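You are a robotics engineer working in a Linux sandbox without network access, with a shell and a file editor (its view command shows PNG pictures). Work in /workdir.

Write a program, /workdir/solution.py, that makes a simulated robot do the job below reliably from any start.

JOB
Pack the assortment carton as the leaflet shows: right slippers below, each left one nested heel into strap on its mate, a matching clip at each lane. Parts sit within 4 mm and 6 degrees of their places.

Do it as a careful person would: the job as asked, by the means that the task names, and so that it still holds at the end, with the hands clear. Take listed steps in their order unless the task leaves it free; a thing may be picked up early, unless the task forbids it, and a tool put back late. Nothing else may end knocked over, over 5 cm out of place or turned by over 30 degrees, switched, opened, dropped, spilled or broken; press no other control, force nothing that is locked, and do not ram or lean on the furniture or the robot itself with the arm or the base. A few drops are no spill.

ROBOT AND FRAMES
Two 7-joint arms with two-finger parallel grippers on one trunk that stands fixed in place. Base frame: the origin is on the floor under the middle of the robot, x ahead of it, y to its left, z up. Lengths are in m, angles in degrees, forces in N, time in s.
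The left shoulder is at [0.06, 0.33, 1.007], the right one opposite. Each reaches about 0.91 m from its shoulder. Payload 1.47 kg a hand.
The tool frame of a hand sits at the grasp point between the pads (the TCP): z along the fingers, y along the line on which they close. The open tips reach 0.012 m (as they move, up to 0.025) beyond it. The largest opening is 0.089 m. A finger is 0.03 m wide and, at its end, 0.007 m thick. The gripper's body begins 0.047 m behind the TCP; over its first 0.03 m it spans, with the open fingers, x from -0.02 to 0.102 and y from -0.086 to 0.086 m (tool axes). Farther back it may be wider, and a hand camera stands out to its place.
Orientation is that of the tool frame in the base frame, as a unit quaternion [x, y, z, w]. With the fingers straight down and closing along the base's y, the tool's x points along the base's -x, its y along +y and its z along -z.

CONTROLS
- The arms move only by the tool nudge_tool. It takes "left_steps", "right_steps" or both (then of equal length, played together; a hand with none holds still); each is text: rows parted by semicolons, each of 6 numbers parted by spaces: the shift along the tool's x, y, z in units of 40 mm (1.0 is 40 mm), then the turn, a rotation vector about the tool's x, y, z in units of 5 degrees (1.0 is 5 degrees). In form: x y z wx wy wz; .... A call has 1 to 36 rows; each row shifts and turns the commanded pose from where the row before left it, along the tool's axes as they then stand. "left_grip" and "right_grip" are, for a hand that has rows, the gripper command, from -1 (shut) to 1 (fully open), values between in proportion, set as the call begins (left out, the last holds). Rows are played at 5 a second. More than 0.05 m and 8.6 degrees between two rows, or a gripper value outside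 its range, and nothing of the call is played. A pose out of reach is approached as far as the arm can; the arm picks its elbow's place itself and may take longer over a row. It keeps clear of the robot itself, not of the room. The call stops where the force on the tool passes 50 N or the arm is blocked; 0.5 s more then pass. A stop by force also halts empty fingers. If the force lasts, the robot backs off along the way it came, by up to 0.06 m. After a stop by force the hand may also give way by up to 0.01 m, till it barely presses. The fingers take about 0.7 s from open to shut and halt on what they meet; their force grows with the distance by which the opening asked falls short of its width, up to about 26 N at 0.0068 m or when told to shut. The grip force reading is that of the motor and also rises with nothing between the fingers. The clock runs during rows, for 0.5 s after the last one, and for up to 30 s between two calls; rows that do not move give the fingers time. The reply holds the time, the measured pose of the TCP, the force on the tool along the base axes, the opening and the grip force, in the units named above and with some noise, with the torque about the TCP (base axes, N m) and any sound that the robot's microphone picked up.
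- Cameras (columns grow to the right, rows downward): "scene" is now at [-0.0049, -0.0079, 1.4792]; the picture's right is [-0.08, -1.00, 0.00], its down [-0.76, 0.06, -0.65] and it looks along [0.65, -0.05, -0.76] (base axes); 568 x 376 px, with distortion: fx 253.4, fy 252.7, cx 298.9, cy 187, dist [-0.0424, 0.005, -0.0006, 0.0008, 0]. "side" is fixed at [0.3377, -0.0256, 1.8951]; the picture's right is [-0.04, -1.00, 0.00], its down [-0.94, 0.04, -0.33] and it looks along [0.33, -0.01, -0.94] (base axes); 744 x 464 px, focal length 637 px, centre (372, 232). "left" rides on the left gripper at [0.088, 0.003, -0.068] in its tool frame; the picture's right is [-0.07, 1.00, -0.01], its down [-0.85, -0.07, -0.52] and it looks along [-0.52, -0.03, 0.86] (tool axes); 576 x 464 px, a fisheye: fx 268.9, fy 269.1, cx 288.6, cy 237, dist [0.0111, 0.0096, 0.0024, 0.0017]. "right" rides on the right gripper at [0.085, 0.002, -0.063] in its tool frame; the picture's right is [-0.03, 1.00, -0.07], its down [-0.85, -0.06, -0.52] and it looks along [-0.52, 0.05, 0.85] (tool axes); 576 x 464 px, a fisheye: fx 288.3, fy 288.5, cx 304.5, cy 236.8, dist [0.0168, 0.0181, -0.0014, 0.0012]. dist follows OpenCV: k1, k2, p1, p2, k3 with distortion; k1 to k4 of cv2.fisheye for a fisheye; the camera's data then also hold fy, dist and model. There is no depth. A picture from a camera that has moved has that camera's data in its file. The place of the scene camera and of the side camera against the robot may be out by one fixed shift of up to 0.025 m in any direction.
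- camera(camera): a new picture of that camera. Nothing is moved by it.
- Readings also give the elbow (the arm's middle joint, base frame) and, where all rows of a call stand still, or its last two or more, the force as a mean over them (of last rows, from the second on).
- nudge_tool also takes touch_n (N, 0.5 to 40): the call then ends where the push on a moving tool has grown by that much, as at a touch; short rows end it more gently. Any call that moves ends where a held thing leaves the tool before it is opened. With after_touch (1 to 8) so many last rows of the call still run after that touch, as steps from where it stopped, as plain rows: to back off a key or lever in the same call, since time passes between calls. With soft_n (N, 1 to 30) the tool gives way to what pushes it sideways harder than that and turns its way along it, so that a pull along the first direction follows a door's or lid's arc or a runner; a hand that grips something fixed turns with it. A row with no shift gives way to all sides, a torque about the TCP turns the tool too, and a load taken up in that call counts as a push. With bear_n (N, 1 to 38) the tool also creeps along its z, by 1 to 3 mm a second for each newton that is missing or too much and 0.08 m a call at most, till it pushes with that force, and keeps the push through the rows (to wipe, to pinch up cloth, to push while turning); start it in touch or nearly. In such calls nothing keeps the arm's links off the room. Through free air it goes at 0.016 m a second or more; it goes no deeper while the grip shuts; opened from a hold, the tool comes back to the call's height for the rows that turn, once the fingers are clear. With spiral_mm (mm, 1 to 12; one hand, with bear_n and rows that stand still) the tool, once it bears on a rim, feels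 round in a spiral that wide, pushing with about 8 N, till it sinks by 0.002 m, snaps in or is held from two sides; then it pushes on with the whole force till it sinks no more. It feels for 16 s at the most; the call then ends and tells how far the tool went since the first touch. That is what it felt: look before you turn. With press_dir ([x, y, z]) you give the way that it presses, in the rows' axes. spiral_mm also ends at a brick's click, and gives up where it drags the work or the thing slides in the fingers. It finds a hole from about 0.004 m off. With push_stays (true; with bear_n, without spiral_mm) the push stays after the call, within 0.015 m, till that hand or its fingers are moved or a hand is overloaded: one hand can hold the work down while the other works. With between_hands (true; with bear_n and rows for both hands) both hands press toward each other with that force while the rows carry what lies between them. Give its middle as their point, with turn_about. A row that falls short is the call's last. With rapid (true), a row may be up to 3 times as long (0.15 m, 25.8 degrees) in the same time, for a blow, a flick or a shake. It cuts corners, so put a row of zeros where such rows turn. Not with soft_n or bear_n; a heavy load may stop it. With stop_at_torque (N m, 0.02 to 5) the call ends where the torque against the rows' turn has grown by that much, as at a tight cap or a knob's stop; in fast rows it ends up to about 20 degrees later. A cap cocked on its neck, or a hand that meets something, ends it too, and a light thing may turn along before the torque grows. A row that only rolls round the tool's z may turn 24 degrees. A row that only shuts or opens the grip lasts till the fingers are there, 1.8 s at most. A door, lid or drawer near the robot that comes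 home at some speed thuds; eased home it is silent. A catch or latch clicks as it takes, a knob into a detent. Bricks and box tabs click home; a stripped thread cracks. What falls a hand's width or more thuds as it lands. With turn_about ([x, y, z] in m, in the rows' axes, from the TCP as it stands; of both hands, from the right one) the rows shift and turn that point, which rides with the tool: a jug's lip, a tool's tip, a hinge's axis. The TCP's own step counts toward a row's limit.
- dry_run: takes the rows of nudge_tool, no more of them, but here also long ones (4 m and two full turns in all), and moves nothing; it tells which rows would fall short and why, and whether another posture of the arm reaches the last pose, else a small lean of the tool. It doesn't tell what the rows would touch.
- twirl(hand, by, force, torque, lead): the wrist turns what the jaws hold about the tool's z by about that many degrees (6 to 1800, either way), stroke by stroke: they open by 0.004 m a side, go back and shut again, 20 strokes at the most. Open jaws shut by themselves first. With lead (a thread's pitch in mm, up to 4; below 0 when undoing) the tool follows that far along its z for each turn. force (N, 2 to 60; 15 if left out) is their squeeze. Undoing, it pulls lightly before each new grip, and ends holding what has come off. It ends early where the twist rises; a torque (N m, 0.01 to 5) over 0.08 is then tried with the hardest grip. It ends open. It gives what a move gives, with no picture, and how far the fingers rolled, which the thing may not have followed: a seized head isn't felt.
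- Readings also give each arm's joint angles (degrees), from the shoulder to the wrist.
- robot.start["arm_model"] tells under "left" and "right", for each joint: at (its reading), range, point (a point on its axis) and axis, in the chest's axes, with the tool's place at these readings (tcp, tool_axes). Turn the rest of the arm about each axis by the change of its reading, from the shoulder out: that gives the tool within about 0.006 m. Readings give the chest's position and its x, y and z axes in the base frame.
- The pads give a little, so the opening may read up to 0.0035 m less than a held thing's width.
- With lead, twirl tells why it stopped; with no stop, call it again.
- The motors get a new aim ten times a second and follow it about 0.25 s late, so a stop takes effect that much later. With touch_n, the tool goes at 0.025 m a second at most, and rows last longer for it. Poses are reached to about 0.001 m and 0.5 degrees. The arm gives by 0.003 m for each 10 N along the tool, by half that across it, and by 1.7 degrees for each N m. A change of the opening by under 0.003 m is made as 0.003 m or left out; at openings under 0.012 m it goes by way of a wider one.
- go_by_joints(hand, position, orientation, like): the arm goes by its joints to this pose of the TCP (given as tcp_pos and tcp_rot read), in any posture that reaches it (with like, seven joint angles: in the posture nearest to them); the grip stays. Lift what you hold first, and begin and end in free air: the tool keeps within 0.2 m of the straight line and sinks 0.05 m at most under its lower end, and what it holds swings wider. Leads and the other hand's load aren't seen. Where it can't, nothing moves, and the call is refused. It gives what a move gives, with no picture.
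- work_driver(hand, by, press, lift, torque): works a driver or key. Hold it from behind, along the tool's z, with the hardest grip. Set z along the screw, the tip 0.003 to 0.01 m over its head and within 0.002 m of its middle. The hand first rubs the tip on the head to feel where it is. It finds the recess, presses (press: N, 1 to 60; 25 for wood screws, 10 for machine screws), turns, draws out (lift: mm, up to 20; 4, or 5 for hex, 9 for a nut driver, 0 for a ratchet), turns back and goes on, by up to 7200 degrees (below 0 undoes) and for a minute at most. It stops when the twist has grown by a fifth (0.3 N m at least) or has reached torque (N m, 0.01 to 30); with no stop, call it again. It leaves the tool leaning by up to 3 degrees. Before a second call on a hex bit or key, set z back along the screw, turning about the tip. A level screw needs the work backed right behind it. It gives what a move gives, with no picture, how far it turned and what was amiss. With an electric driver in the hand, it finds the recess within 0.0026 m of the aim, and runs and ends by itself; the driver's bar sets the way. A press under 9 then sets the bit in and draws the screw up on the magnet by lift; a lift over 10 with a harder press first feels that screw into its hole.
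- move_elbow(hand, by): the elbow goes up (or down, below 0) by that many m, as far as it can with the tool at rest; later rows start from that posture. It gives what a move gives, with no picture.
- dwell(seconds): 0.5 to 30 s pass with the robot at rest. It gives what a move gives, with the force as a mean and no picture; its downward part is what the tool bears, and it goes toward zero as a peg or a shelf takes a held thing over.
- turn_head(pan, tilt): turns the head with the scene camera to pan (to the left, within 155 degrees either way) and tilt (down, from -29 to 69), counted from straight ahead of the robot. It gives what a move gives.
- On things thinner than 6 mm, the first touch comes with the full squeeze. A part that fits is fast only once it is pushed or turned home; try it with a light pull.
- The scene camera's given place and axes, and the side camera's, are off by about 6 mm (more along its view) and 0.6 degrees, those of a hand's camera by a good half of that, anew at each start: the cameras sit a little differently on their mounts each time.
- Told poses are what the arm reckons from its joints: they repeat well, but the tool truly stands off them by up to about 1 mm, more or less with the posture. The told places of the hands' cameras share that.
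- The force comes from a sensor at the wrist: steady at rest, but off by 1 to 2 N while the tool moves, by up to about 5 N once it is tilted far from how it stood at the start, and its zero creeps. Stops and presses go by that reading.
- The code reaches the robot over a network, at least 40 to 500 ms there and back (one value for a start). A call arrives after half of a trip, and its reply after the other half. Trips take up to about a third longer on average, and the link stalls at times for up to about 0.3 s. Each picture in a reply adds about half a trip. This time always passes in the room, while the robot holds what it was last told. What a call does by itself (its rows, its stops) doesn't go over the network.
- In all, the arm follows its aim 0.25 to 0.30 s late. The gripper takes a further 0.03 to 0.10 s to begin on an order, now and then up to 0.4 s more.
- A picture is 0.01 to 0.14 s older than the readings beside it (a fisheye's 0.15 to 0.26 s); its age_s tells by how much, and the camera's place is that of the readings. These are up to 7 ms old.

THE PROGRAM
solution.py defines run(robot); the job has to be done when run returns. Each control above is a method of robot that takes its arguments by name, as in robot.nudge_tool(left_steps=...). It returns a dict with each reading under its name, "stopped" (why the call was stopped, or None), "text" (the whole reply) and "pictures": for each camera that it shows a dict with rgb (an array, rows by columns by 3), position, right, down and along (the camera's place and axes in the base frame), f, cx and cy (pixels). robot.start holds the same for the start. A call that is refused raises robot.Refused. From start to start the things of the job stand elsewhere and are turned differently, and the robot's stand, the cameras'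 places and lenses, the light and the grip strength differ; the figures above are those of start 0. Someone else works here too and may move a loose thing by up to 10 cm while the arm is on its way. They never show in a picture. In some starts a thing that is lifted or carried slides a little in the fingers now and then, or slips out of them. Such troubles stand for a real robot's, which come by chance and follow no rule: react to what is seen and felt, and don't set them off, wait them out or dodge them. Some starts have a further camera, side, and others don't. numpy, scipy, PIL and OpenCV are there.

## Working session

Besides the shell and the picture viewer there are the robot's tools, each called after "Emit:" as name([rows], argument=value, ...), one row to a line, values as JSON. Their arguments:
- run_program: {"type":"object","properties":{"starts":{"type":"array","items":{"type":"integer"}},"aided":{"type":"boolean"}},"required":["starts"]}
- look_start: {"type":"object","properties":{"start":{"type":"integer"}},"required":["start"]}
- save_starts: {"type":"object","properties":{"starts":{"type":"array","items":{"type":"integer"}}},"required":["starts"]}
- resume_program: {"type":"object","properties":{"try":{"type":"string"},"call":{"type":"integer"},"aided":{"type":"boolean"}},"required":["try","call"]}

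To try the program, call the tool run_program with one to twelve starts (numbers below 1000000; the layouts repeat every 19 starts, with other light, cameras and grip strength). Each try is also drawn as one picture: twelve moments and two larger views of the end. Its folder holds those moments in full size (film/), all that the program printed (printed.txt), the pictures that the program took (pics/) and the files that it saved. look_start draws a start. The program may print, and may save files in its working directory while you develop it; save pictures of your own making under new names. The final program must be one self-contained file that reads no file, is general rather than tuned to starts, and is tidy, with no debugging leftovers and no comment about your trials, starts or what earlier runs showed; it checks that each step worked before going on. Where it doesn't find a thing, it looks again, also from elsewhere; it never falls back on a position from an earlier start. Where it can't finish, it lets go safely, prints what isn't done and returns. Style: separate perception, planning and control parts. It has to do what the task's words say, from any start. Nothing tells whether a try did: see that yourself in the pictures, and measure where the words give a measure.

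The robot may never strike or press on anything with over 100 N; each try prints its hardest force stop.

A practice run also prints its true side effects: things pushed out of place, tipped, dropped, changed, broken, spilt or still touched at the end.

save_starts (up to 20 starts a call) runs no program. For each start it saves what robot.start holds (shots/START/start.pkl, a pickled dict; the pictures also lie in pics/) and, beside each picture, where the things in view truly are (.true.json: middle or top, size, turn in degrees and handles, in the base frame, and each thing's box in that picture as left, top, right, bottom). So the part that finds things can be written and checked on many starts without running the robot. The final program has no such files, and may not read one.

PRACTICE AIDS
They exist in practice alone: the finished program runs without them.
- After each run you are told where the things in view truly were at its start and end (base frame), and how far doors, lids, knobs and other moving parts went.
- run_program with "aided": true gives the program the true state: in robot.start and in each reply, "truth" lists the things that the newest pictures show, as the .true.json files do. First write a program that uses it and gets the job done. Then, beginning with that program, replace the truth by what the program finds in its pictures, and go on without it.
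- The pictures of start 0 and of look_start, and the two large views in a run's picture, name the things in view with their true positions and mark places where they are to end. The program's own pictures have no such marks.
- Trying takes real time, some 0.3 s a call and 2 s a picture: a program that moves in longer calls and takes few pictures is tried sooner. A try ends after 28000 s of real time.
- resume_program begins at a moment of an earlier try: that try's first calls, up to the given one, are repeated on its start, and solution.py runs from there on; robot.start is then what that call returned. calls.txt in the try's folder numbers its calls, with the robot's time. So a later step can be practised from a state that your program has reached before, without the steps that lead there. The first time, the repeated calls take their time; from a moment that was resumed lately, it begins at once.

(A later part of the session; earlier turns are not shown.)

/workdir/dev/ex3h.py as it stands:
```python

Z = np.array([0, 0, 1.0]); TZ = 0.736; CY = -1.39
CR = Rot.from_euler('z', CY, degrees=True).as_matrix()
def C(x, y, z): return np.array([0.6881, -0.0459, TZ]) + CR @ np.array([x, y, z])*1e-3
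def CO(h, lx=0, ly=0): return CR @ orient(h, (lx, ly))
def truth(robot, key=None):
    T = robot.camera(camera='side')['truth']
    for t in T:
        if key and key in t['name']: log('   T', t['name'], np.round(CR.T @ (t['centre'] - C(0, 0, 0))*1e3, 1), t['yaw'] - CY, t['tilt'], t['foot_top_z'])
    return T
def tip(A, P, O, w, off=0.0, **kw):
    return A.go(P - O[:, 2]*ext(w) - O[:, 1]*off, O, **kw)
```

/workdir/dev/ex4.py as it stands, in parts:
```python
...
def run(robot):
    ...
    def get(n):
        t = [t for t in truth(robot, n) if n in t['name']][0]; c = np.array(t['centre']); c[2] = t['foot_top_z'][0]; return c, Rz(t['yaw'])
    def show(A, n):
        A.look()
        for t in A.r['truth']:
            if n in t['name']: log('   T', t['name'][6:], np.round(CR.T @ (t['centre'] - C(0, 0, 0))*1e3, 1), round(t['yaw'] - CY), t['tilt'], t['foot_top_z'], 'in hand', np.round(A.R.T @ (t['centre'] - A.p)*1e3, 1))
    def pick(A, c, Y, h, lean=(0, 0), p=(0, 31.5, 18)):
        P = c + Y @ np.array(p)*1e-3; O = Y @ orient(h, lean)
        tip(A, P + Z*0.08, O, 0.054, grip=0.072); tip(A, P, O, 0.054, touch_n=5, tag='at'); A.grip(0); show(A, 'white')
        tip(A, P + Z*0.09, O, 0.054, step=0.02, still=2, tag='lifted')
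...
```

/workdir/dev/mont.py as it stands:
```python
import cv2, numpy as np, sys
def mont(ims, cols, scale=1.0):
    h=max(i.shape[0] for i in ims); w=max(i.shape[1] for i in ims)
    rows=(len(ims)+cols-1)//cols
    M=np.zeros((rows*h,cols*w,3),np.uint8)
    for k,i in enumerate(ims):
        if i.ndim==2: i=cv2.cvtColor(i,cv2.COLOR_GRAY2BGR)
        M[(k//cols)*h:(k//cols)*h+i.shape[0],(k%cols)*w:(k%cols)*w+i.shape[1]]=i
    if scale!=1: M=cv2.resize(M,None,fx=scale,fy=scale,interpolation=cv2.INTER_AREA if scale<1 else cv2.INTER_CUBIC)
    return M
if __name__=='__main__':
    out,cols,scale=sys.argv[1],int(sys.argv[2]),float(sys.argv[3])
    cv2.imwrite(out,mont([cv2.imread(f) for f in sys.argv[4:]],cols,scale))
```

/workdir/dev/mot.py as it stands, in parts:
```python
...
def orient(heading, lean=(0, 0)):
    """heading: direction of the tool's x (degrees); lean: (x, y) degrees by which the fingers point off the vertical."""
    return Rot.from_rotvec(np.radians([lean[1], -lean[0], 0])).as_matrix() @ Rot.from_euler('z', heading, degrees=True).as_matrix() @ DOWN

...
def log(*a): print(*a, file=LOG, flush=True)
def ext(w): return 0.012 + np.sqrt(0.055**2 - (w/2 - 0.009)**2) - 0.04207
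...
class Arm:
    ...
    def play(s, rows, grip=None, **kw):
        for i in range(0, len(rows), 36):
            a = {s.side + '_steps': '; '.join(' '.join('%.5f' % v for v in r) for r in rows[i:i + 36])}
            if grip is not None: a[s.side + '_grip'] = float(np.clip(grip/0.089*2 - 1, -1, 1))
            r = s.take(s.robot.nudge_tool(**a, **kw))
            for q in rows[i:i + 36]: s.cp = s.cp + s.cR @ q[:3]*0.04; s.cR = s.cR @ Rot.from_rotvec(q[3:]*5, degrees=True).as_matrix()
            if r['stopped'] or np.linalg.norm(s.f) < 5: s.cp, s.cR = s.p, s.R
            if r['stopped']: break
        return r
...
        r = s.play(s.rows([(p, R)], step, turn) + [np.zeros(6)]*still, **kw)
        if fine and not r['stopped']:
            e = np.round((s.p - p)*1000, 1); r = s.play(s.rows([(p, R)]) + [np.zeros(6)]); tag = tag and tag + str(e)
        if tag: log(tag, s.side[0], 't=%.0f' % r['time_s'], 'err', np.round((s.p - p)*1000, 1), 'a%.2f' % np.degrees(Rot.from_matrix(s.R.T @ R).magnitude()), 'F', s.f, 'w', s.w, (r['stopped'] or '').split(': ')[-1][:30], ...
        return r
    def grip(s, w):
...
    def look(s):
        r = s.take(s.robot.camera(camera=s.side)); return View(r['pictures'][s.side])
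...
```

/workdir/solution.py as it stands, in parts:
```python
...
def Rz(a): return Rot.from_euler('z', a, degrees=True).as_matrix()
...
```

```bash
cd /workdir && R=($(ls runs/008_start0/pics/*_right.png)); n=${#R[@]}; python3 dev/mont.py v/a.png 3 1.0 ${R[1]} ${R[$((n-3))]} ${R[$((n-1))]}
python3 - <<'E'
s=open('dev/ex4.py').read()
s=s[:s.index("    def pick")]
open('dev/ex5h.py','w').write(s)
E
cat > dev/ex5.py <<'E'
    R.go((0.45, -0.2, 1.0), orient(0)); wr = get('white right'); wl = get('white left')
    c, Y = wl; O = Y @ orient(0)
    out = []
    tip(R, c + Z*0.1, O, 0, grip=0)
    for x, y in [(0, y) for y in (-86, -82, -74, -50, -20, -4, 0, 4, 10, 20, 30, 40, 50, 58, 62, 66, 72, 82)] + [(x, -40) for x in (10, 36, 40)] + [(x, 30) for x in (25, 35, 42, -25, -35, -42)]:
        P = c + Y @ np.array([x, y, 0])*1e-3
        tip(R, P + Z*0.054, O, 0); tip(R, P + Z*0.003, O, 0, touch_n=2, step=0.003)
        out.append('%d,%d:%.1f' % (x, y, (R.p[2] - ext(0) - TZ)*1e3)); tip(R, P + Z*0.054, O, 0)
    log(*out); R.go(R.cp + Z*0.06); show(R, 'white left')
    c, Y = wr; O = Y @ orient(0); P = c + Y @ np.array([0, 31.5, 19])*1e-3
    tip(R, P + Z*0.08, O, 0.054, grip=0.072); tip(R, P, O, 0.054, touch_n=5, tag='at')
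    for w in (0.058, 0.054, 0.050, 0.046, 0.042):
        R.grip(w); tip(R, P + Z*0.05, O, 0.054, step=0.02, still=8, tag='lifted'); show(R, 'white right'); tip(R, P, O, 0.054, touch_n=3, tag='back')
    R.grip(0.072); R.go(R.cp + Z*0.08)
E
cat dev/base.py dev/mot.py dev/ex3h.py dev/ex5h.py dev/ex5.py > solution.py
```

```text
(no output)
```

View /workdir/v/a.png

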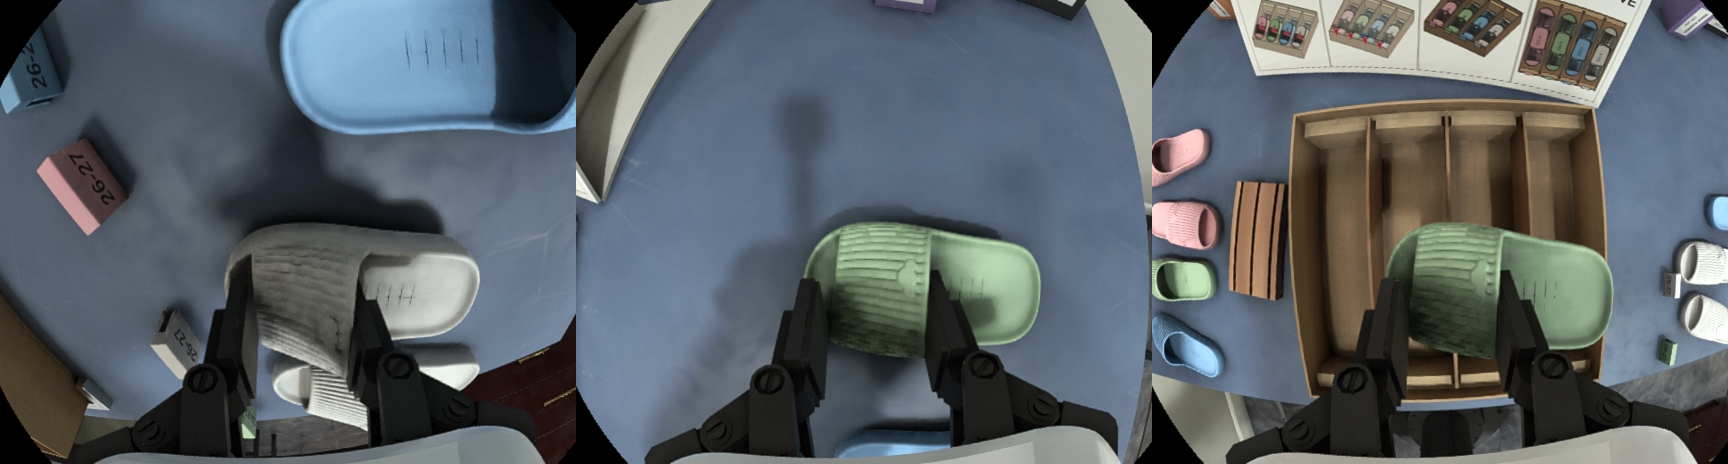

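Emit:
run_program(starts=[19], aided=true)

```text
start 19: the program ran to its end; ended at 175 s after 111 calls; force stops 2, the hardest at 61 N; side effects: none; picture: runs/009_start19/film.png
truly, at the start (base frame, m): slotted end piece middle [0.682, -0.245, 0.759], turned -1.0 degrees; slotted end piece middle [0.679, -0.291, 0.759], turned 3.0 degrees; card divider middle [0.717, 0.208, 0.77], turned 170.0 degrees; card divider middle [0.712, 0.182, 0.77], turned 170.0 degrees; card divider middle [0.707, 0.156, 0.77], turned 170.0 degrees; small pink right-foot slipper middle [0.841, 0.352, 0.759], turned 7.0 degrees; small pink left-foot slipper middle [0.743, 0.322, 0.759], turned 169.0 degrees; pink size clip middle [0.712, -0.343, 0.749], turned 15.0 degrees; small green right-foot slipper middle [0.831, -0.468, 0.759], turned 14.0 degrees; small green left-foot slipper middle [0.665, 0.34, 0.759], turned -1.0 degrees; green size clip middle [0.519, -0.34, 0.749], turned -4.0 degrees; small blue right-foot slipper middle [0.723, -0.505, 0.759], turned 178.0 degrees; small blue left-foot slipper middle [0.567, 0.353, 0.759], turned -17.0 degrees; blue size clip middle [0.767, -0.336, 0.749], turned 2.0 degrees; small white right-foot slipper middle [0.633, -0.444, 0.759], turned -12.0 degrees; small white left-foot slipper middle [0.538, -0.449, 0.759], turned -23.0 degrees
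truly, at the end (base frame, m): slotted end piece middle [0.682, -0.245, 0.759], turned -1.0 degrees; slotted end piece middle [0.679, -0.291, 0.759], turned 3.0 degrees; card divider middle [0.717, 0.208, 0.77], turned 170.0 degrees; card divider middle [0.712, 0.182, 0.77], turned 170.0 degrees; card divider middle [0.707, 0.156, 0.77], turned 170.0 degrees; small pink right-foot slipper middle [0.841, 0.352, 0.759], turned 7.0 degrees; small pink left-foot slipper middle [0.743, 0.322, 0.759], turned 169.0 degrees; pink size clip middle [0.712, -0.343, 0.749], turned 15.0 degrees; small green right-foot slipper middle [0.831, -0.468, 0.759], turned 14.0 degrees; small green left-foot slipper middle [0.665, 0.34, 0.759], turned -1.0 degrees; green size clip middle [0.519, -0.34, 0.749], turned -4.0 degrees; small blue right-foot slipper middle [0.723, -0.505, 0.759], turned 178.0 degrees; small blue left-foot slipper middle [0.567, 0.353, 0.759], turned -17.0 degrees; blue size clip middle [0.767, -0.336, 0.749], turned 2.0 degrees; small white right-foot slipper middle [0.629, -0.436, 0.759], turned -8.0 degrees; small white left-foot slipper middle [0.533, -0.446, 0.759], turned -20.0 degrees
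```

```bash
cd /workdir && ./lg '*' 500 | sed 's/-foot slipper//; s/the force on the tool changed/TOUCH/'
```

```text
 T small white right [ -45.4 -399.3 23. ] -10.61 0 [0.736, 0.782]
 T small white left [-140.3 -406.6 23. ] -21.61 0 [0.736, 0.782]
0,-86:10.0 0,-82:16.6 0,-74:17.4 0,-50:14.1 0,-20:14.1 0,-4:36.5 0,0:37.9 0,4:45.7 0,10:46.3 0,20:43.9 0,30:39.5 0,40:36.5 0,50:32.4 0,58:29.5 0,62:27.4 0,66:21.3 0,72:16.1 0,82:15.0 10,-40:17.6 36,-40:17.6 40,-40:4.2 25,30:36.6 35,30:27.7 42,30:2.6 -25,30:38.5 -35,30:36.1 -42,30:31.3
 T white left [-145.3 -403.7 23. ] -19 0 [0.736, 0.782] in hand [ 35.4 29.5 115.6]
at r t=140 err [-0.2 -0.1 -0.2] a0.12 F [ 0.1 0.2 -0.3] w 0.072 {'stops so far': '2, the hardest at 61 N'}
grip 0.058 -> 0.058 0.1 F [0.4 0.3 0. ] 
lifted r t=145 err [ 0.6 0.6 -0.3] a0.05 F [0. 0.2 0. ] w 0.058 {'stops so far': '2, the hardest at 61 N'}
 T white right [ -45.4 -399.3 23. ] -11 0 [0.736, 0.782] in hand [-0.4 32.2 67.6]
back r t=147 err [-0. -0.1 0.2] a0.05 F [0.3 0. 0.1] w 0.058 {'stops so far': '2, the hardest at 61 N'}
grip 0.054 -> 0.054 0.0 F [ 0.2 0. -0.1] 
lifted r t=151 err [-0.2 -0.3 0.1] a0.05 F [ 0.3 -0.1 0. ] w 0.054 {'stops so far': '2, the hardest at 61 N'}
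 T white right [ -45.4 -399.3 23. ] -11 0 [0.736, 0.782] in hand [ 0.2 31.1 68. ]
back r t=154 err [-0. -0.4 0.2] a0.05 F [ 0.1 0. -0.2] w 0.054 {'stops so far': '2, the hardest at 61 N'}
grip 0.05 -> 0.0504 0.4 F [ 0.2 0.2 -0.2] 
lifted r t=158 err [ 0.1 -0.3 -0.3] a0.05 F [ 0.2 0.3 -0.4] w 0.0504 {'stops so far': '2, the hardest at 61 N'}
 T white right [ -44.5 -398.3 73. ] -11 0 [0.786, 0.831] in hand [ 0.7 30. 17.6]
back r t=160 err [-0.5 0.9 0.3] a0.42 F [0. 0.4 0.1] w 0.0504 {'stops so far': '2, the hardest at 61 N'}
grip 0.046 -> 0.048 4.3 F [-0.2 -0.1 0.8] stopped in row 1 (right hand): the held thing left the tool; the commanded pose is now the measured one
lifted r t=164 err [0.7 0.2 0.1] a0.26 F [ 0.1 0.1 -0.2] w 0.0456 the held thing left the tool; {'stops so far': '2, the hardest at 61 N'}
 T white right [ -52.6 -393.5 23. ] -10 0 [0.736, 0.782] in hand [-8.5 27.2 68.1]
back r t=166 err [-0.1 -0.9 11.9] a0.37 F [ 0.2 -0.1 0. ] w 0.0456 TOUCH {'stops so far': '2, the hardest at 61 N'}
grip 0.042 -> 0.0416 0.2 F [ 0.8 -0.2 1. ] 
lifted r t=170 err [0.1 0.3 0.4] a0.24 F [ 0.2 0.2 -0.3] w 0.0416 {'stops so far': '2, the hardest at 61 N'}
 T white right [ -49.6 -391.4 23. ] -7 0 [0.736, 0.782] in hand [-5.9 24.8 68.3]
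back r t=173 err [-0.1 0.1 13.2] a0.24 F [-0.1 0. 0.2] w 0.0416 TOUCH {'stops so far': '2, the hardest at 61 N'}
grip 0.072 -> 0.0716 0.1 F [ 0.3 0. -0.2] 
```

```bash
cd /workdir
python3 - <<'E'
s=open('dev/mot.py').read()
s=s.replace("'time', 'stopped'","'time', 'stop'").replace("            if r['stopped']: break\n","            if r['stopped'] and 'as much' not in r['stopped']: log('STOP', r['time_s'], r['stopped'][:90])\n            if r['stopped']: break\n")
open('dev/mot.py','w').write(s)
E
cat > dev/ex5.py <<'E'
    R.go((0.55, -0.3, 0.95), orient(0)); L.go((0.55, 0.3, 0.95), orient(0))
    def T(A, n):
        A.look(); t = [t for t in A.r['truth'] if n in t['name']][0]; return t
    A, n = L, 'green left'; home = np.array([0.665, 0.34, TZ]); tip(A, home + Z*0.1, orient(0), 0.05)
    for pitch, z in ((0, 15.5), (10, 15.5), (20, 15.5), (0, 19), (-5, 19)):
        for w in (0.0495, 0.048, 0.046, 0.043):
            t = T(A, n); c = np.array(t['centre']); c[2] = TZ; Y = Rz(t['yaw'])
            if t['tilt'] > 10: log('fell'); return
            l = np.array([0, 31.5 - 10*np.sin(np.radians(pitch)), z + 30*np.sin(np.radians(pitch))])*1e-3
            O = Y @ orient(0, (0, -pitch)); P = c + Y @ l
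            tip(A, P + Z*0.05, O, w, grip=0.064); tip(A, P, O, w, touch_n=3); dz = (A.p - P + O[:, 2]*ext(w))[2]*1e3
            r = A.play([np.zeros(6)]*4, grip=w); g = r[A.side + '_grasp_force']; f = A.f[2]; w1 = A.w
            ref = A.R.T @ (c + Z*0.023 - A.p)
            tip(A, P + Z*0.012, O, w, step=0.004, still=20); O2 = orient(0, (0, -pitch)); P2 = home + l
            if A.r[A.side + '_grasp_force'] > 0.2:
                tip(A, P2 + Z*0.06, O2, w); tip(A, P2 + [0, 0.1, 0.02], O2, w); tip(A, P2 + Z*0.012, O2, w, still=10)
            g2 = A.r[A.side + '_grasp_force']; t = T(A, n)
            log('pitch', pitch, 'z', z, 'dz %.1f' % dz, 'w', w, w1, 'g', g, g2, 'fz', f, 'shift', np.round((A.R.T @ (t['centre'] - A.p) - ref)*1e3, 1), 'yaw', t['yaw'], 'tilt', t['tilt'])
            A.go(A.cp - Z*0.012, touch_n=2, step=0.003); A.play([np.zeros(6)], grip=0.064); A.go(A.cp + Z*0.07)
E
cat dev/base.py dev/mot.py dev/ex3h.py dev/ex5h.py dev/ex5.py > solution.py
```

```text
(no output)
```

Emit:
run_program(starts=[38], aided=true)

```text
start 38: the program ran to its end; ended at 461 s after 234 calls; force stops 0; side effects: none; picture: runs/010_start38/film.png
truly, at the start (base frame, m): slotted end piece middle [0.682, -0.245, 0.759], turned -1.0 degrees; slotted end piece middle [0.679, -0.291, 0.759], turned 3.0 degrees; card divider middle [0.717, 0.208, 0.77], turned 170.0 degrees; card divider middle [0.712, 0.182, 0.77], turned 170.0 degrees; card divider middle [0.707, 0.156, 0.77], turned 170.0 degrees; small pink right-foot slipper middle [0.841, 0.352, 0.759], turned 7.0 degrees; small pink left-foot slipper middle [0.743, 0.322, 0.759], turned 169.0 degrees; pink size clip middle [0.712, -0.343, 0.749], turned 15.0 degrees; small green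 right-foot slipper middle [0.831, -0.468, 0.759], turned 14.0 degrees; small green left-foot slipper middle [0.665, 0.34, 0.759], turned -1.0 degrees; green size clip middle [0.519, -0.34, 0.749], turned -4.0 degrees; small blue right-foot slipper middle [0.723, -0.505, 0.759], turned 178.0 degrees; small blue left-foot slipper middle [0.567, 0.353, 0.759], turned -17.0 degrees; blue size clip middle [0.767, -0.336, 0.749], turned 2.0 degrees; small white right-foot slipper middle [0.633, -0.444, 0.759], turned -12.0 degrees; small white left-foot slipper middle [0.538, -0.449, 0.759], turned -23.0 degrees
truly, at the end (base frame, m): slotted end piece middle [0.682, -0.245, 0.759], turned -1.0 degrees; slotted end piece middle [0.679, -0.291, 0.759], turned 3.0 degrees; card divider middle [0.714, 0.204, 0.77], turned 173.0 degrees; card divider middle [0.711, 0.177, 0.77], turned 173.0 degrees; card divider middle [0.708, 0.151, 0.77], turned 173.0 degrees; small pink right-foot slipper middle [0.841, 0.352, 0.759], turned 7.0 degrees; small pink left-foot slipper middle [0.743, 0.322, 0.759], turned 169.0 degrees; pink size clip middle [0.712, -0.343, 0.749], turned 15.0 degrees; small green right-foot slipper middle [0.831, -0.468, 0.759], turned 14.0 degrees; small green left-foot slipper middle [0.663, 0.296, 0.759], turned -4.0 degrees; green size clip middle [0.519, -0.34, 0.749], turned -4.0 degrees; small blue right-foot slipper middle [0.723, -0.505, 0.759], turned 178.0 degrees; small blue left-foot slipper middle [0.567, 0.353, 0.759], turned -17.0 degrees; blue size clip middle [0.767, -0.336, 0.749], turned 2.0 degrees; small white right-foot slipper middle [0.633, -0.444, 0.759], turned -12.0 degrees; small white left-foot slipper middle [0.538, -0.449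, 0.759], turned -23.0 degrees
```

```bash
cd /workdir && ./lg '*' 500
```

```text
pitch 0 z 15.5 dz 0.2 w 0.0495 0.0493 g 0.7 0.4 fz 0.6 shift [-0.4 -1.7 -0.3] yaw -1.0 tilt 0
pitch 0 z 15.5 dz 0.7 w 0.048 0.0475 g 2.1 0.9 fz 0.7 shift [-0.9 -0.6 -0.2] yaw -1.0 tilt 0
STOP 64.4 stopped in row 4 (left hand): the held thing left the tool; the commanded pose is now the 
pitch 0 z 15.5 dz -1.2 w 0.046 0.0475 g 3.4 1.5 fz 0.0 shift [-0.8 -0.2 0.6] yaw 0.0 tilt 2
pitch 0 z 15.5 dz -0.3 w 0.043 0.0445 g 2.4 3.0 fz 1.8 shift [-2. -0.9 0.2] yaw -1.0 tilt 0
STOP 113.2 stopped in row 4 (left hand): the held thing left the tool; the commanded pose is now the 
pitch 10 z 15.5 dz -0.7 w 0.0495 0.0505 g 1.9 1.0 fz -0.6 shift [-0.5 -1.9 -0.5] yaw -1.0 tilt 0
STOP 137.5 stopped in row 4 (left hand): the held thing left the tool; the commanded pose is now the 
pitch 10 z 15.5 dz -0.6 w 0.048 0.0447 g 15.8 1.8 fz 0.3 shift [ 0.6 -1.1 -1. ] yaw 0.0 tilt 2
STOP 162.4 stopped in row 4 (left hand): the held thing left the tool; the commanded pose is now the 
STOP 164.0 stopped in row 5 (left hand): the held thing left the tool; the commanded pose is now the 
pitch 10 z 15.5 dz 0.0 w 0.046 0.0488 g 12.9 0.1 fz -0.4 shift [ 1.9 -3.3 11.6] yaw -3.0 tilt 0
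STOP 179.2 stopped in row 18 (left hand): the held thing left the tool; the commanded pose is now the
STOP 180.5 stopped in row 2 (left hand): the held thing left the tool; the commanded pose is now the 
pitch 10 z 15.5 dz -0.2 w 0.043 0.0445 g 5.1 0.8 fz 2.2 shift [ 2.3 8.4 16.4] yaw -4.0 tilt 2
STOP 197.6 stopped in row 4 (left hand): the held thing left the tool; the commanded pose is now the 
STOP 198.7 stopped in row 2 (left hand): the held thing left the tool; the commanded pose is now the 
pitch 20 z 15.5 dz 1.0 w 0.0495 0.0505 g 6.8 0.6 fz 1.4 shift [ 0.9 -0.5 4.5] yaw -1.0 tilt 1
STOP 218.1 stopped in row 4 (left hand): the held thing left the tool; the commanded pose is now the 
pitch 20 z 15.5 dz 0.5 w 0.048 0.0508 g 2.5 1.5 fz 1.8 shift [-0.6 4.4 -0.2] yaw -1.0 tilt 1
STOP 245.4 stopped in row 9 (left hand): the held thing left the tool; the commanded pose is now the 
pitch 20 z 15.5 dz 0.5 w 0.046 0.0548 g 0.1 0.1 fz 0.2 shift [ 0.1 -3.9 11.9] yaw -5.0 tilt 0
pitch 20 z 15.5 dz 1.1 w 0.043 0.044 g 4.8 5.1 fz 0.4 shift [1.4 0.5 0.4] yaw 0.0 tilt 5
pitch 0 z 19 dz 0.3 w 0.0495 0.05 g 0.5 0.8 fz 0.1 shift [ 0.1 -1.4 -0.1] yaw -1.0 tilt 1
pitch 0 z 19 dz -1.2 w 0.048 0.0485 g 1.5 0.3 fz 1.0 shift [-0.3 -2.2 0.2] yaw -1.0 tilt 0
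STOP 330.5 stopped in row 4 (left hand): the held thing left the tool; the commanded pose is now the 
pitch 0 z 19 dz 0.2 w 0.046 0.0465 g 0.7 1.2 fz 0.0 shift [ 0.2 -1.4 -1.3] yaw -1.0 tilt 3
STOP 355.0 stopped in row 4 (left hand): the held thing left the tool; the commanded pose is now the 
pitch 0 z 19 dz 0.3 w 0.043 0.0445 g 5.1 3.3 fz 0.1 shift [-0.5 -1.3 -0.6] yaw -2.0 tilt 0
pitch -5 z 19 dz -0.4 w 0.0495 0.0495 g 0.1 0.1 fz -0.5 shift [-0.5 0.1 11.9] yaw -2.0 tilt 0
pitch -5 z 19 dz -0.0 w 0.048 0.048 g 0.2 0.7 fz -0.2 shift [-0.1 0.1 -0.3] yaw -1.0 tilt 1
pitch -5 z 19 dz -0.4 w 0.046 0.0467 g 1.8 0.3 fz 0.9 shift [-0.7 0.1 -0.4] yaw -1.0 tilt 1
STOP 447.3 stopped in row 9 (left hand): the held thing left the tool; the commanded pose is now the 
pitch -5 z 19 dz -0.2 w 0.043 0.044 g 2.5 0.1 fz 1.8 shift [-2.1 40.3 12.1] yaw -3.0 tilt 2
```

```bash
cd /workdir && ls -la . dev runs && cat dev/base.py dev/mot.py
```

```text
.:
total 52
drwxr-xr-x  8 agent agent 4096 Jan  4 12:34 .
drwxr-xr-x 22 root  root  4096 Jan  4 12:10 ..
drwxr-xr-x  2 agent agent 4096 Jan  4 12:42 dev
-rwxr-xr-x  1 agent agent  110 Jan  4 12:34 lg
drwxr-xr-x  2 agent agent 4096 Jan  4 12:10 pics
drwxr-xr-x 11 agent agent 4096 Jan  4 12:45 runs
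drwxr-xr-x 29 agent agent 4096 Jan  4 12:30 shots
-rw-r--r--  1 agent agent 9482 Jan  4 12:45 solution.py
drwxr-xr-x  3 agent agent 4096 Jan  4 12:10 start0
drwxr-xr-x  2 agent agent 4096 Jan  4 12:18 v

dev:
total 5044
drwxr-xr-x 2 agent agent    4096 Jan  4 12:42 .
drwxr-xr-x 8 agent agent    4096 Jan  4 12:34 ..
-rw-r--r-- 1 agent agent    2080 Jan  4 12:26 ba.py
-rw-r--r-- 1 agent agent    2418 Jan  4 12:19 base.py
-rw-r--r-- 1 agent agent    2552 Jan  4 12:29 cart0.py
-rw-r--r-- 1 agent agent    1342 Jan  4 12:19 ex1.py
-rw-r--r-- 1 agent agent    3245 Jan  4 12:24 ex2.py
-rw-r--r-- 1 agent agent    2880 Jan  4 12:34 ex3.py
-rw-r--r-- 1 agent agent     600 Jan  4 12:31 ex3h.py
-rw-r--r-- 1 agent agent    3303 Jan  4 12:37 ex4.py
-rw-r--r-- 1 agent agent    1590 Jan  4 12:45 ex5.py
-rw-r--r-- 1 agent agent     630 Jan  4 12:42 ex5h.py
-rw-r--r-- 1 agent agent 5082088 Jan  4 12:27 hull.npy
-rw-r--r-- 1 agent agent    2148 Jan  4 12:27 hull.py
-rw-r--r-- 1 agent agent     200 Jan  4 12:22 leaf0.npy
-rw-r--r-- 1 agent agent     969 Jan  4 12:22 leaf0.py
-rw-r--r-- 1 agent agent     714 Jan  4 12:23 leaf1.py
-rw-r--r-- 1 agent agent    1877 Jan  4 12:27 meas.py
-rw-r--r-- 1 agent agent     673 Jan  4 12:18 mont.py
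-rw-r--r-- 1 agent agent    4244 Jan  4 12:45 mot.py

runs:
total 44
drwxr-xr-x 11 agent agent 4096 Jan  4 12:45 .
drwxr-xr-x  8 agent agent 4096 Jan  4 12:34 ..
drwxr-xr-x  3 agent agent 4096 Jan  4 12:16 002_start1
drwxr-xr-x  4 agent agent 4096 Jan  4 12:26 003_start0
drwxr-xr-x  4 agent agent 4096 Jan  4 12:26 004_start0
drwxr-xr-x  4 agent agent 4096 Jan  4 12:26 004_start2
drwxr-xr-x  4 agent agent 4096 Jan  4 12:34 006_start0
drwxr-xr-x  4 agent agent 4096 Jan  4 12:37 007_start0
drwxr-xr-x  4 agent agent 4096 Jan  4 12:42 008_start0
drwxr-xr-x  4 agent agent 4096 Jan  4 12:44 009_start19
drwxr-xr-x  4 agent agent 4096 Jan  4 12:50 010_start38
import numpy as np, cv2
from scipy.spatial.transform import Rotation as Rot

class View:
    def __init__(s, p):
        s.rgb = p.get('rgb'); s.pos = np.array(p['position'], float)
        R = np.array([p['right'], p['down'], p['along']], float)
        u, _, vt = np.linalg.svd(R); s.R = u @ vt
        s.fx = p['f']; s.fy = p.get('fy', p['f']); s.cx = p['cx']; s.cy = p['cy']
        s.dist = np.array(p.get('dist', [0]*5), float); s.model = p.get('model', 'radial')
    def project(s, P):
        q = (np.asarray(P, float) - s.pos) @ s.R.T
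        if s.model == 'fisheye':
            r = np.hypot(q[..., 0], q[..., 1]) + 1e-12
            t = np.arctan2(r, q[..., 2]); t2 = t*t; k = s.dist
            d = t*(1 + t2*(k[0] + t2*(k[1] + t2*(k[2] + t2*k[3]))))/r
            x, y = q[..., 0]*d, q[..., 1]*d
        else:
            a, b = q[..., 0]/q[..., 2], q[..., 1]/q[..., 2]; r2 = a*a + b*b; k = s.dist
            g = 1 + r2*(k[0] + r2*(k[1] + r2*k[4]))
            x = a*g + 2*k[2]*a*b + k[3]*(r2 + 2*a*a); y = b*g + k[2]*(r2 + 2*b*b) + 2*k[3]*a*b
        return np.stack([s.fx*x + s.cx, s.fy*y + s.cy], -1)
    def rays(s, px):
        px = np.asarray(px, float)
        x, y = (px[..., 0] - s.cx)/s.fx, (px[..., 1] - s.cy)/s.fy; k = s.dist
        if s.model == 'fisheye':
            d = np.hypot(x, y) + 1e-12; t = d.copy()
            for _ in range(8):
                t2 = t*t; t = d/(1 + t2*(k[0] + t2*(k[1] + t2*(k[2] + t2*k[3]))))
            q = np.stack([x/d*np.sin(t), y/d*np.sin(t), np.cos(t)], -1)
        else:
            a, b = x.copy(), y.copy()
            for _ in range(10):
                r2 = a*a + b*b; g = 1 + r2*(k[0] + r2*(k[1] + r2*k[4]))
                a, b = (x - 2*k[2]*a*b - k[3]*(r2 + 2*a*a))/g, (y - k[2]*(r2 + 2*b*b) - 2*k[3]*a*b)/g
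            q = np.stack([a, b, np.ones_like(a)], -1); q /= np.linalg.norm(q, axis=-1, keepdims=True)
        return q @ s.R
    def on_z(s, px, z):
        r = s.rays(px); return s.pos + r*((z - s.pos[2])/r[..., 2])[..., None]

def load(path):
    import json
    p = json.load(open(path.replace('.png', '.json')))
    p['rgb'] = cv2.imread(path)[..., ::-1].copy()
    return View(p)

def tri(obs):
    A = np.zeros((3, 3)); b = np.zeros(3)
    for v, px in obs:
        r = v.rays(px); M = np.eye(3) - np.outer(r, r); A += M; b += M @ v.pos
    P = np.linalg.solve(A, b)
    return P, [np.round(v.project(P) - px, 1) for v, px in obs]

DOWN = np.diag([1.0, -1.0, -1.0])

def orient(heading, lean=(0, 0)):
    """heading: direction of the tool's x (degrees); lean: (x, y) degrees by which the fingers point off the vertical."""
    return Rot.from_rotvec(np.radians([lean[1], -lean[0], 0])).as_matrix() @ Rot.from_euler('z', heading, degrees=True).as_matrix() @ DOWN

def split(R):
    z = R[:, 2]; h = np.hypot(z[0], z[1]); a = np.degrees(np.arctan2(h, -z[2]))
    lean = z[:2]/h*a if h > 1e-9 else np.zeros(2)
    x = Rot.from_rotvec(np.radians([lean[1], -lean[0], 0])).as_matrix().T @ R[:, 0]
    return np.degrees(np.arctan2(x[1], x[0])), lean

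LOG = open('log.txt', 'w')
def log(*a): print(*a, file=LOG, flush=True)
def ext(w): return 0.012 + np.sqrt(0.055**2 - (w/2 - 0.009)**2) - 0.04207
def wrap(a): return (a + 180) % 360 - 180

class Arm:
    def __init__(s, robot, side):
        s.robot, s.side = robot, side
        s.shoulder = np.array([0.06, 0.33 if side == 'left' else -0.33, 1.007])
        s.take(robot.start if side + '_tcp_pos' in robot.start else robot.dwell(seconds=0.5)); s.cp, s.cR = s.p, s.R
        v = View(robot.start['pictures'][side] if side in robot.start.get('pictures', {}) else robot.camera(camera=side)['pictures'][side])
        s.cam_p = s.R.T @ (v.pos - s.p); s.cam_R = v.R @ s.R
    def take(s, r):
        s.r = r
        if s.side + '_tcp_pos' in r:
            s.p = np.array(r[s.side + '_tcp_pos']); s.R = Rot.from_quat(r[s.side + '_tcp_rot']).as_matrix()
            s.f = np.array(r[s.side + '_contact_force']); s.w = r[s.side + '_grip_width']; s.q = r[s.side + '_joint angles']
        return r
    def az(s, p): return np.degrees(np.arctan2(p[1] - s.shoulder[1], p[0] - s.shoulder[0]))
    def rows(s, poses, step=0.04, turn=8.0):
        p0, R0 = s.cp, s.cR; out = []
        for p1, R1 in poses:
            p1 = np.array(p1, float)
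            h0, l0 = split(R0); h1, l1 = split(R1)
            h0 = s.az(p0) + wrap(h0 - s.az(p0)); h1 = s.az(p1) + wrap(h1 - s.az(p1))
            n = int(max(1, np.ceil(np.linalg.norm(p1 - p0)/step), np.ceil((abs(h1 - h0) + np.linalg.norm(l1 - l0))/turn)))
            pa, Ra = p0, R0
            for k in range(1, n + 1):
                t = k/n; pb = p0 + (p1 - p0)*t; Rb = orient(h0 + (h1 - h0)*t, l0 + (l1 - l0)*t)
                out.append(np.r_[Ra.T @ (pb - pa)/0.04, Rot.from_matrix(Ra.T @ Rb).as_rotvec(degrees=True)/5]); pa, Ra = pb, Rb
            p0, R0 = p1, R1
        return out
    def play(s, rows, grip=None, **kw):
        for i in range(0, len(rows), 36):
            a = {s.side + '_steps': '; '.join(' '.join('%.5f' % v for v in r) for r in rows[i:i + 36])}
            if grip is not None: a[s.side + '_grip'] = float(np.clip(grip/0.089*2 - 1, -1, 1))
            r = s.take(s.robot.nudge_tool(**a, **kw))
            for q in rows[i:i + 36]: s.cp = s.cp + s.cR @ q[:3]*0.04; s.cR = s.cR @ Rot.from_rotvec(q[3:]*5, degrees=True).as_matrix()
            if r['stopped'] or np.linalg.norm(s.f) < 5: s.cp, s.cR = s.p, s.R
            if r['stopped'] and 'as much' not in r['stopped']: log('STOP', r['time_s'], r['stopped'][:90])
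            if r['stopped']: break
        return r
    def go(s, p, R=None, step=0.04, turn=8.0, still=0, tag='', fine=False, **kw):
        R = s.cR if R is None else R
        r = s.play(s.rows([(p, R)], step, turn) + [np.zeros(6)]*still, **kw)
        if fine and not r['stopped']:
            e = np.round((s.p - p)*1000, 1); r = s.play(s.rows([(p, R)]) + [np.zeros(6)]); tag = tag and tag + str(e)
        if tag: log(tag, s.side[0], 't=%.0f' % r['time_s'], 'err', np.round((s.p - p)*1000, 1), 'a%.2f' % np.degrees(Rot.from_matrix(s.R.T @ R).magnitude()), 'F', s.f, 'w', s.w, (r['stopped'] or '').split(': ')[-1][:30], {k: v for k, v in r.items() if not k.startswith(('left', 'right', 'chest', 'head', 'truth', 'pictures', 'text', 'time', 'stop'))} or '')
        return r
    def grip(s, w):
        r = s.play([np.zeros(6)], grip=w); log('grip', w, '->', s.w, r[s.side + '_grasp_force'], 'F', s.f, r['stopped'] or ''); return r
    def look(s):
        r = s.take(s.robot.camera(camera=s.side)); return View(r['pictures'][s.side])
    def view_pose(s, target, dist, R):
        return np.array(target) - R @ s.cam_R[2]*dist - R @ s.cam_p
```

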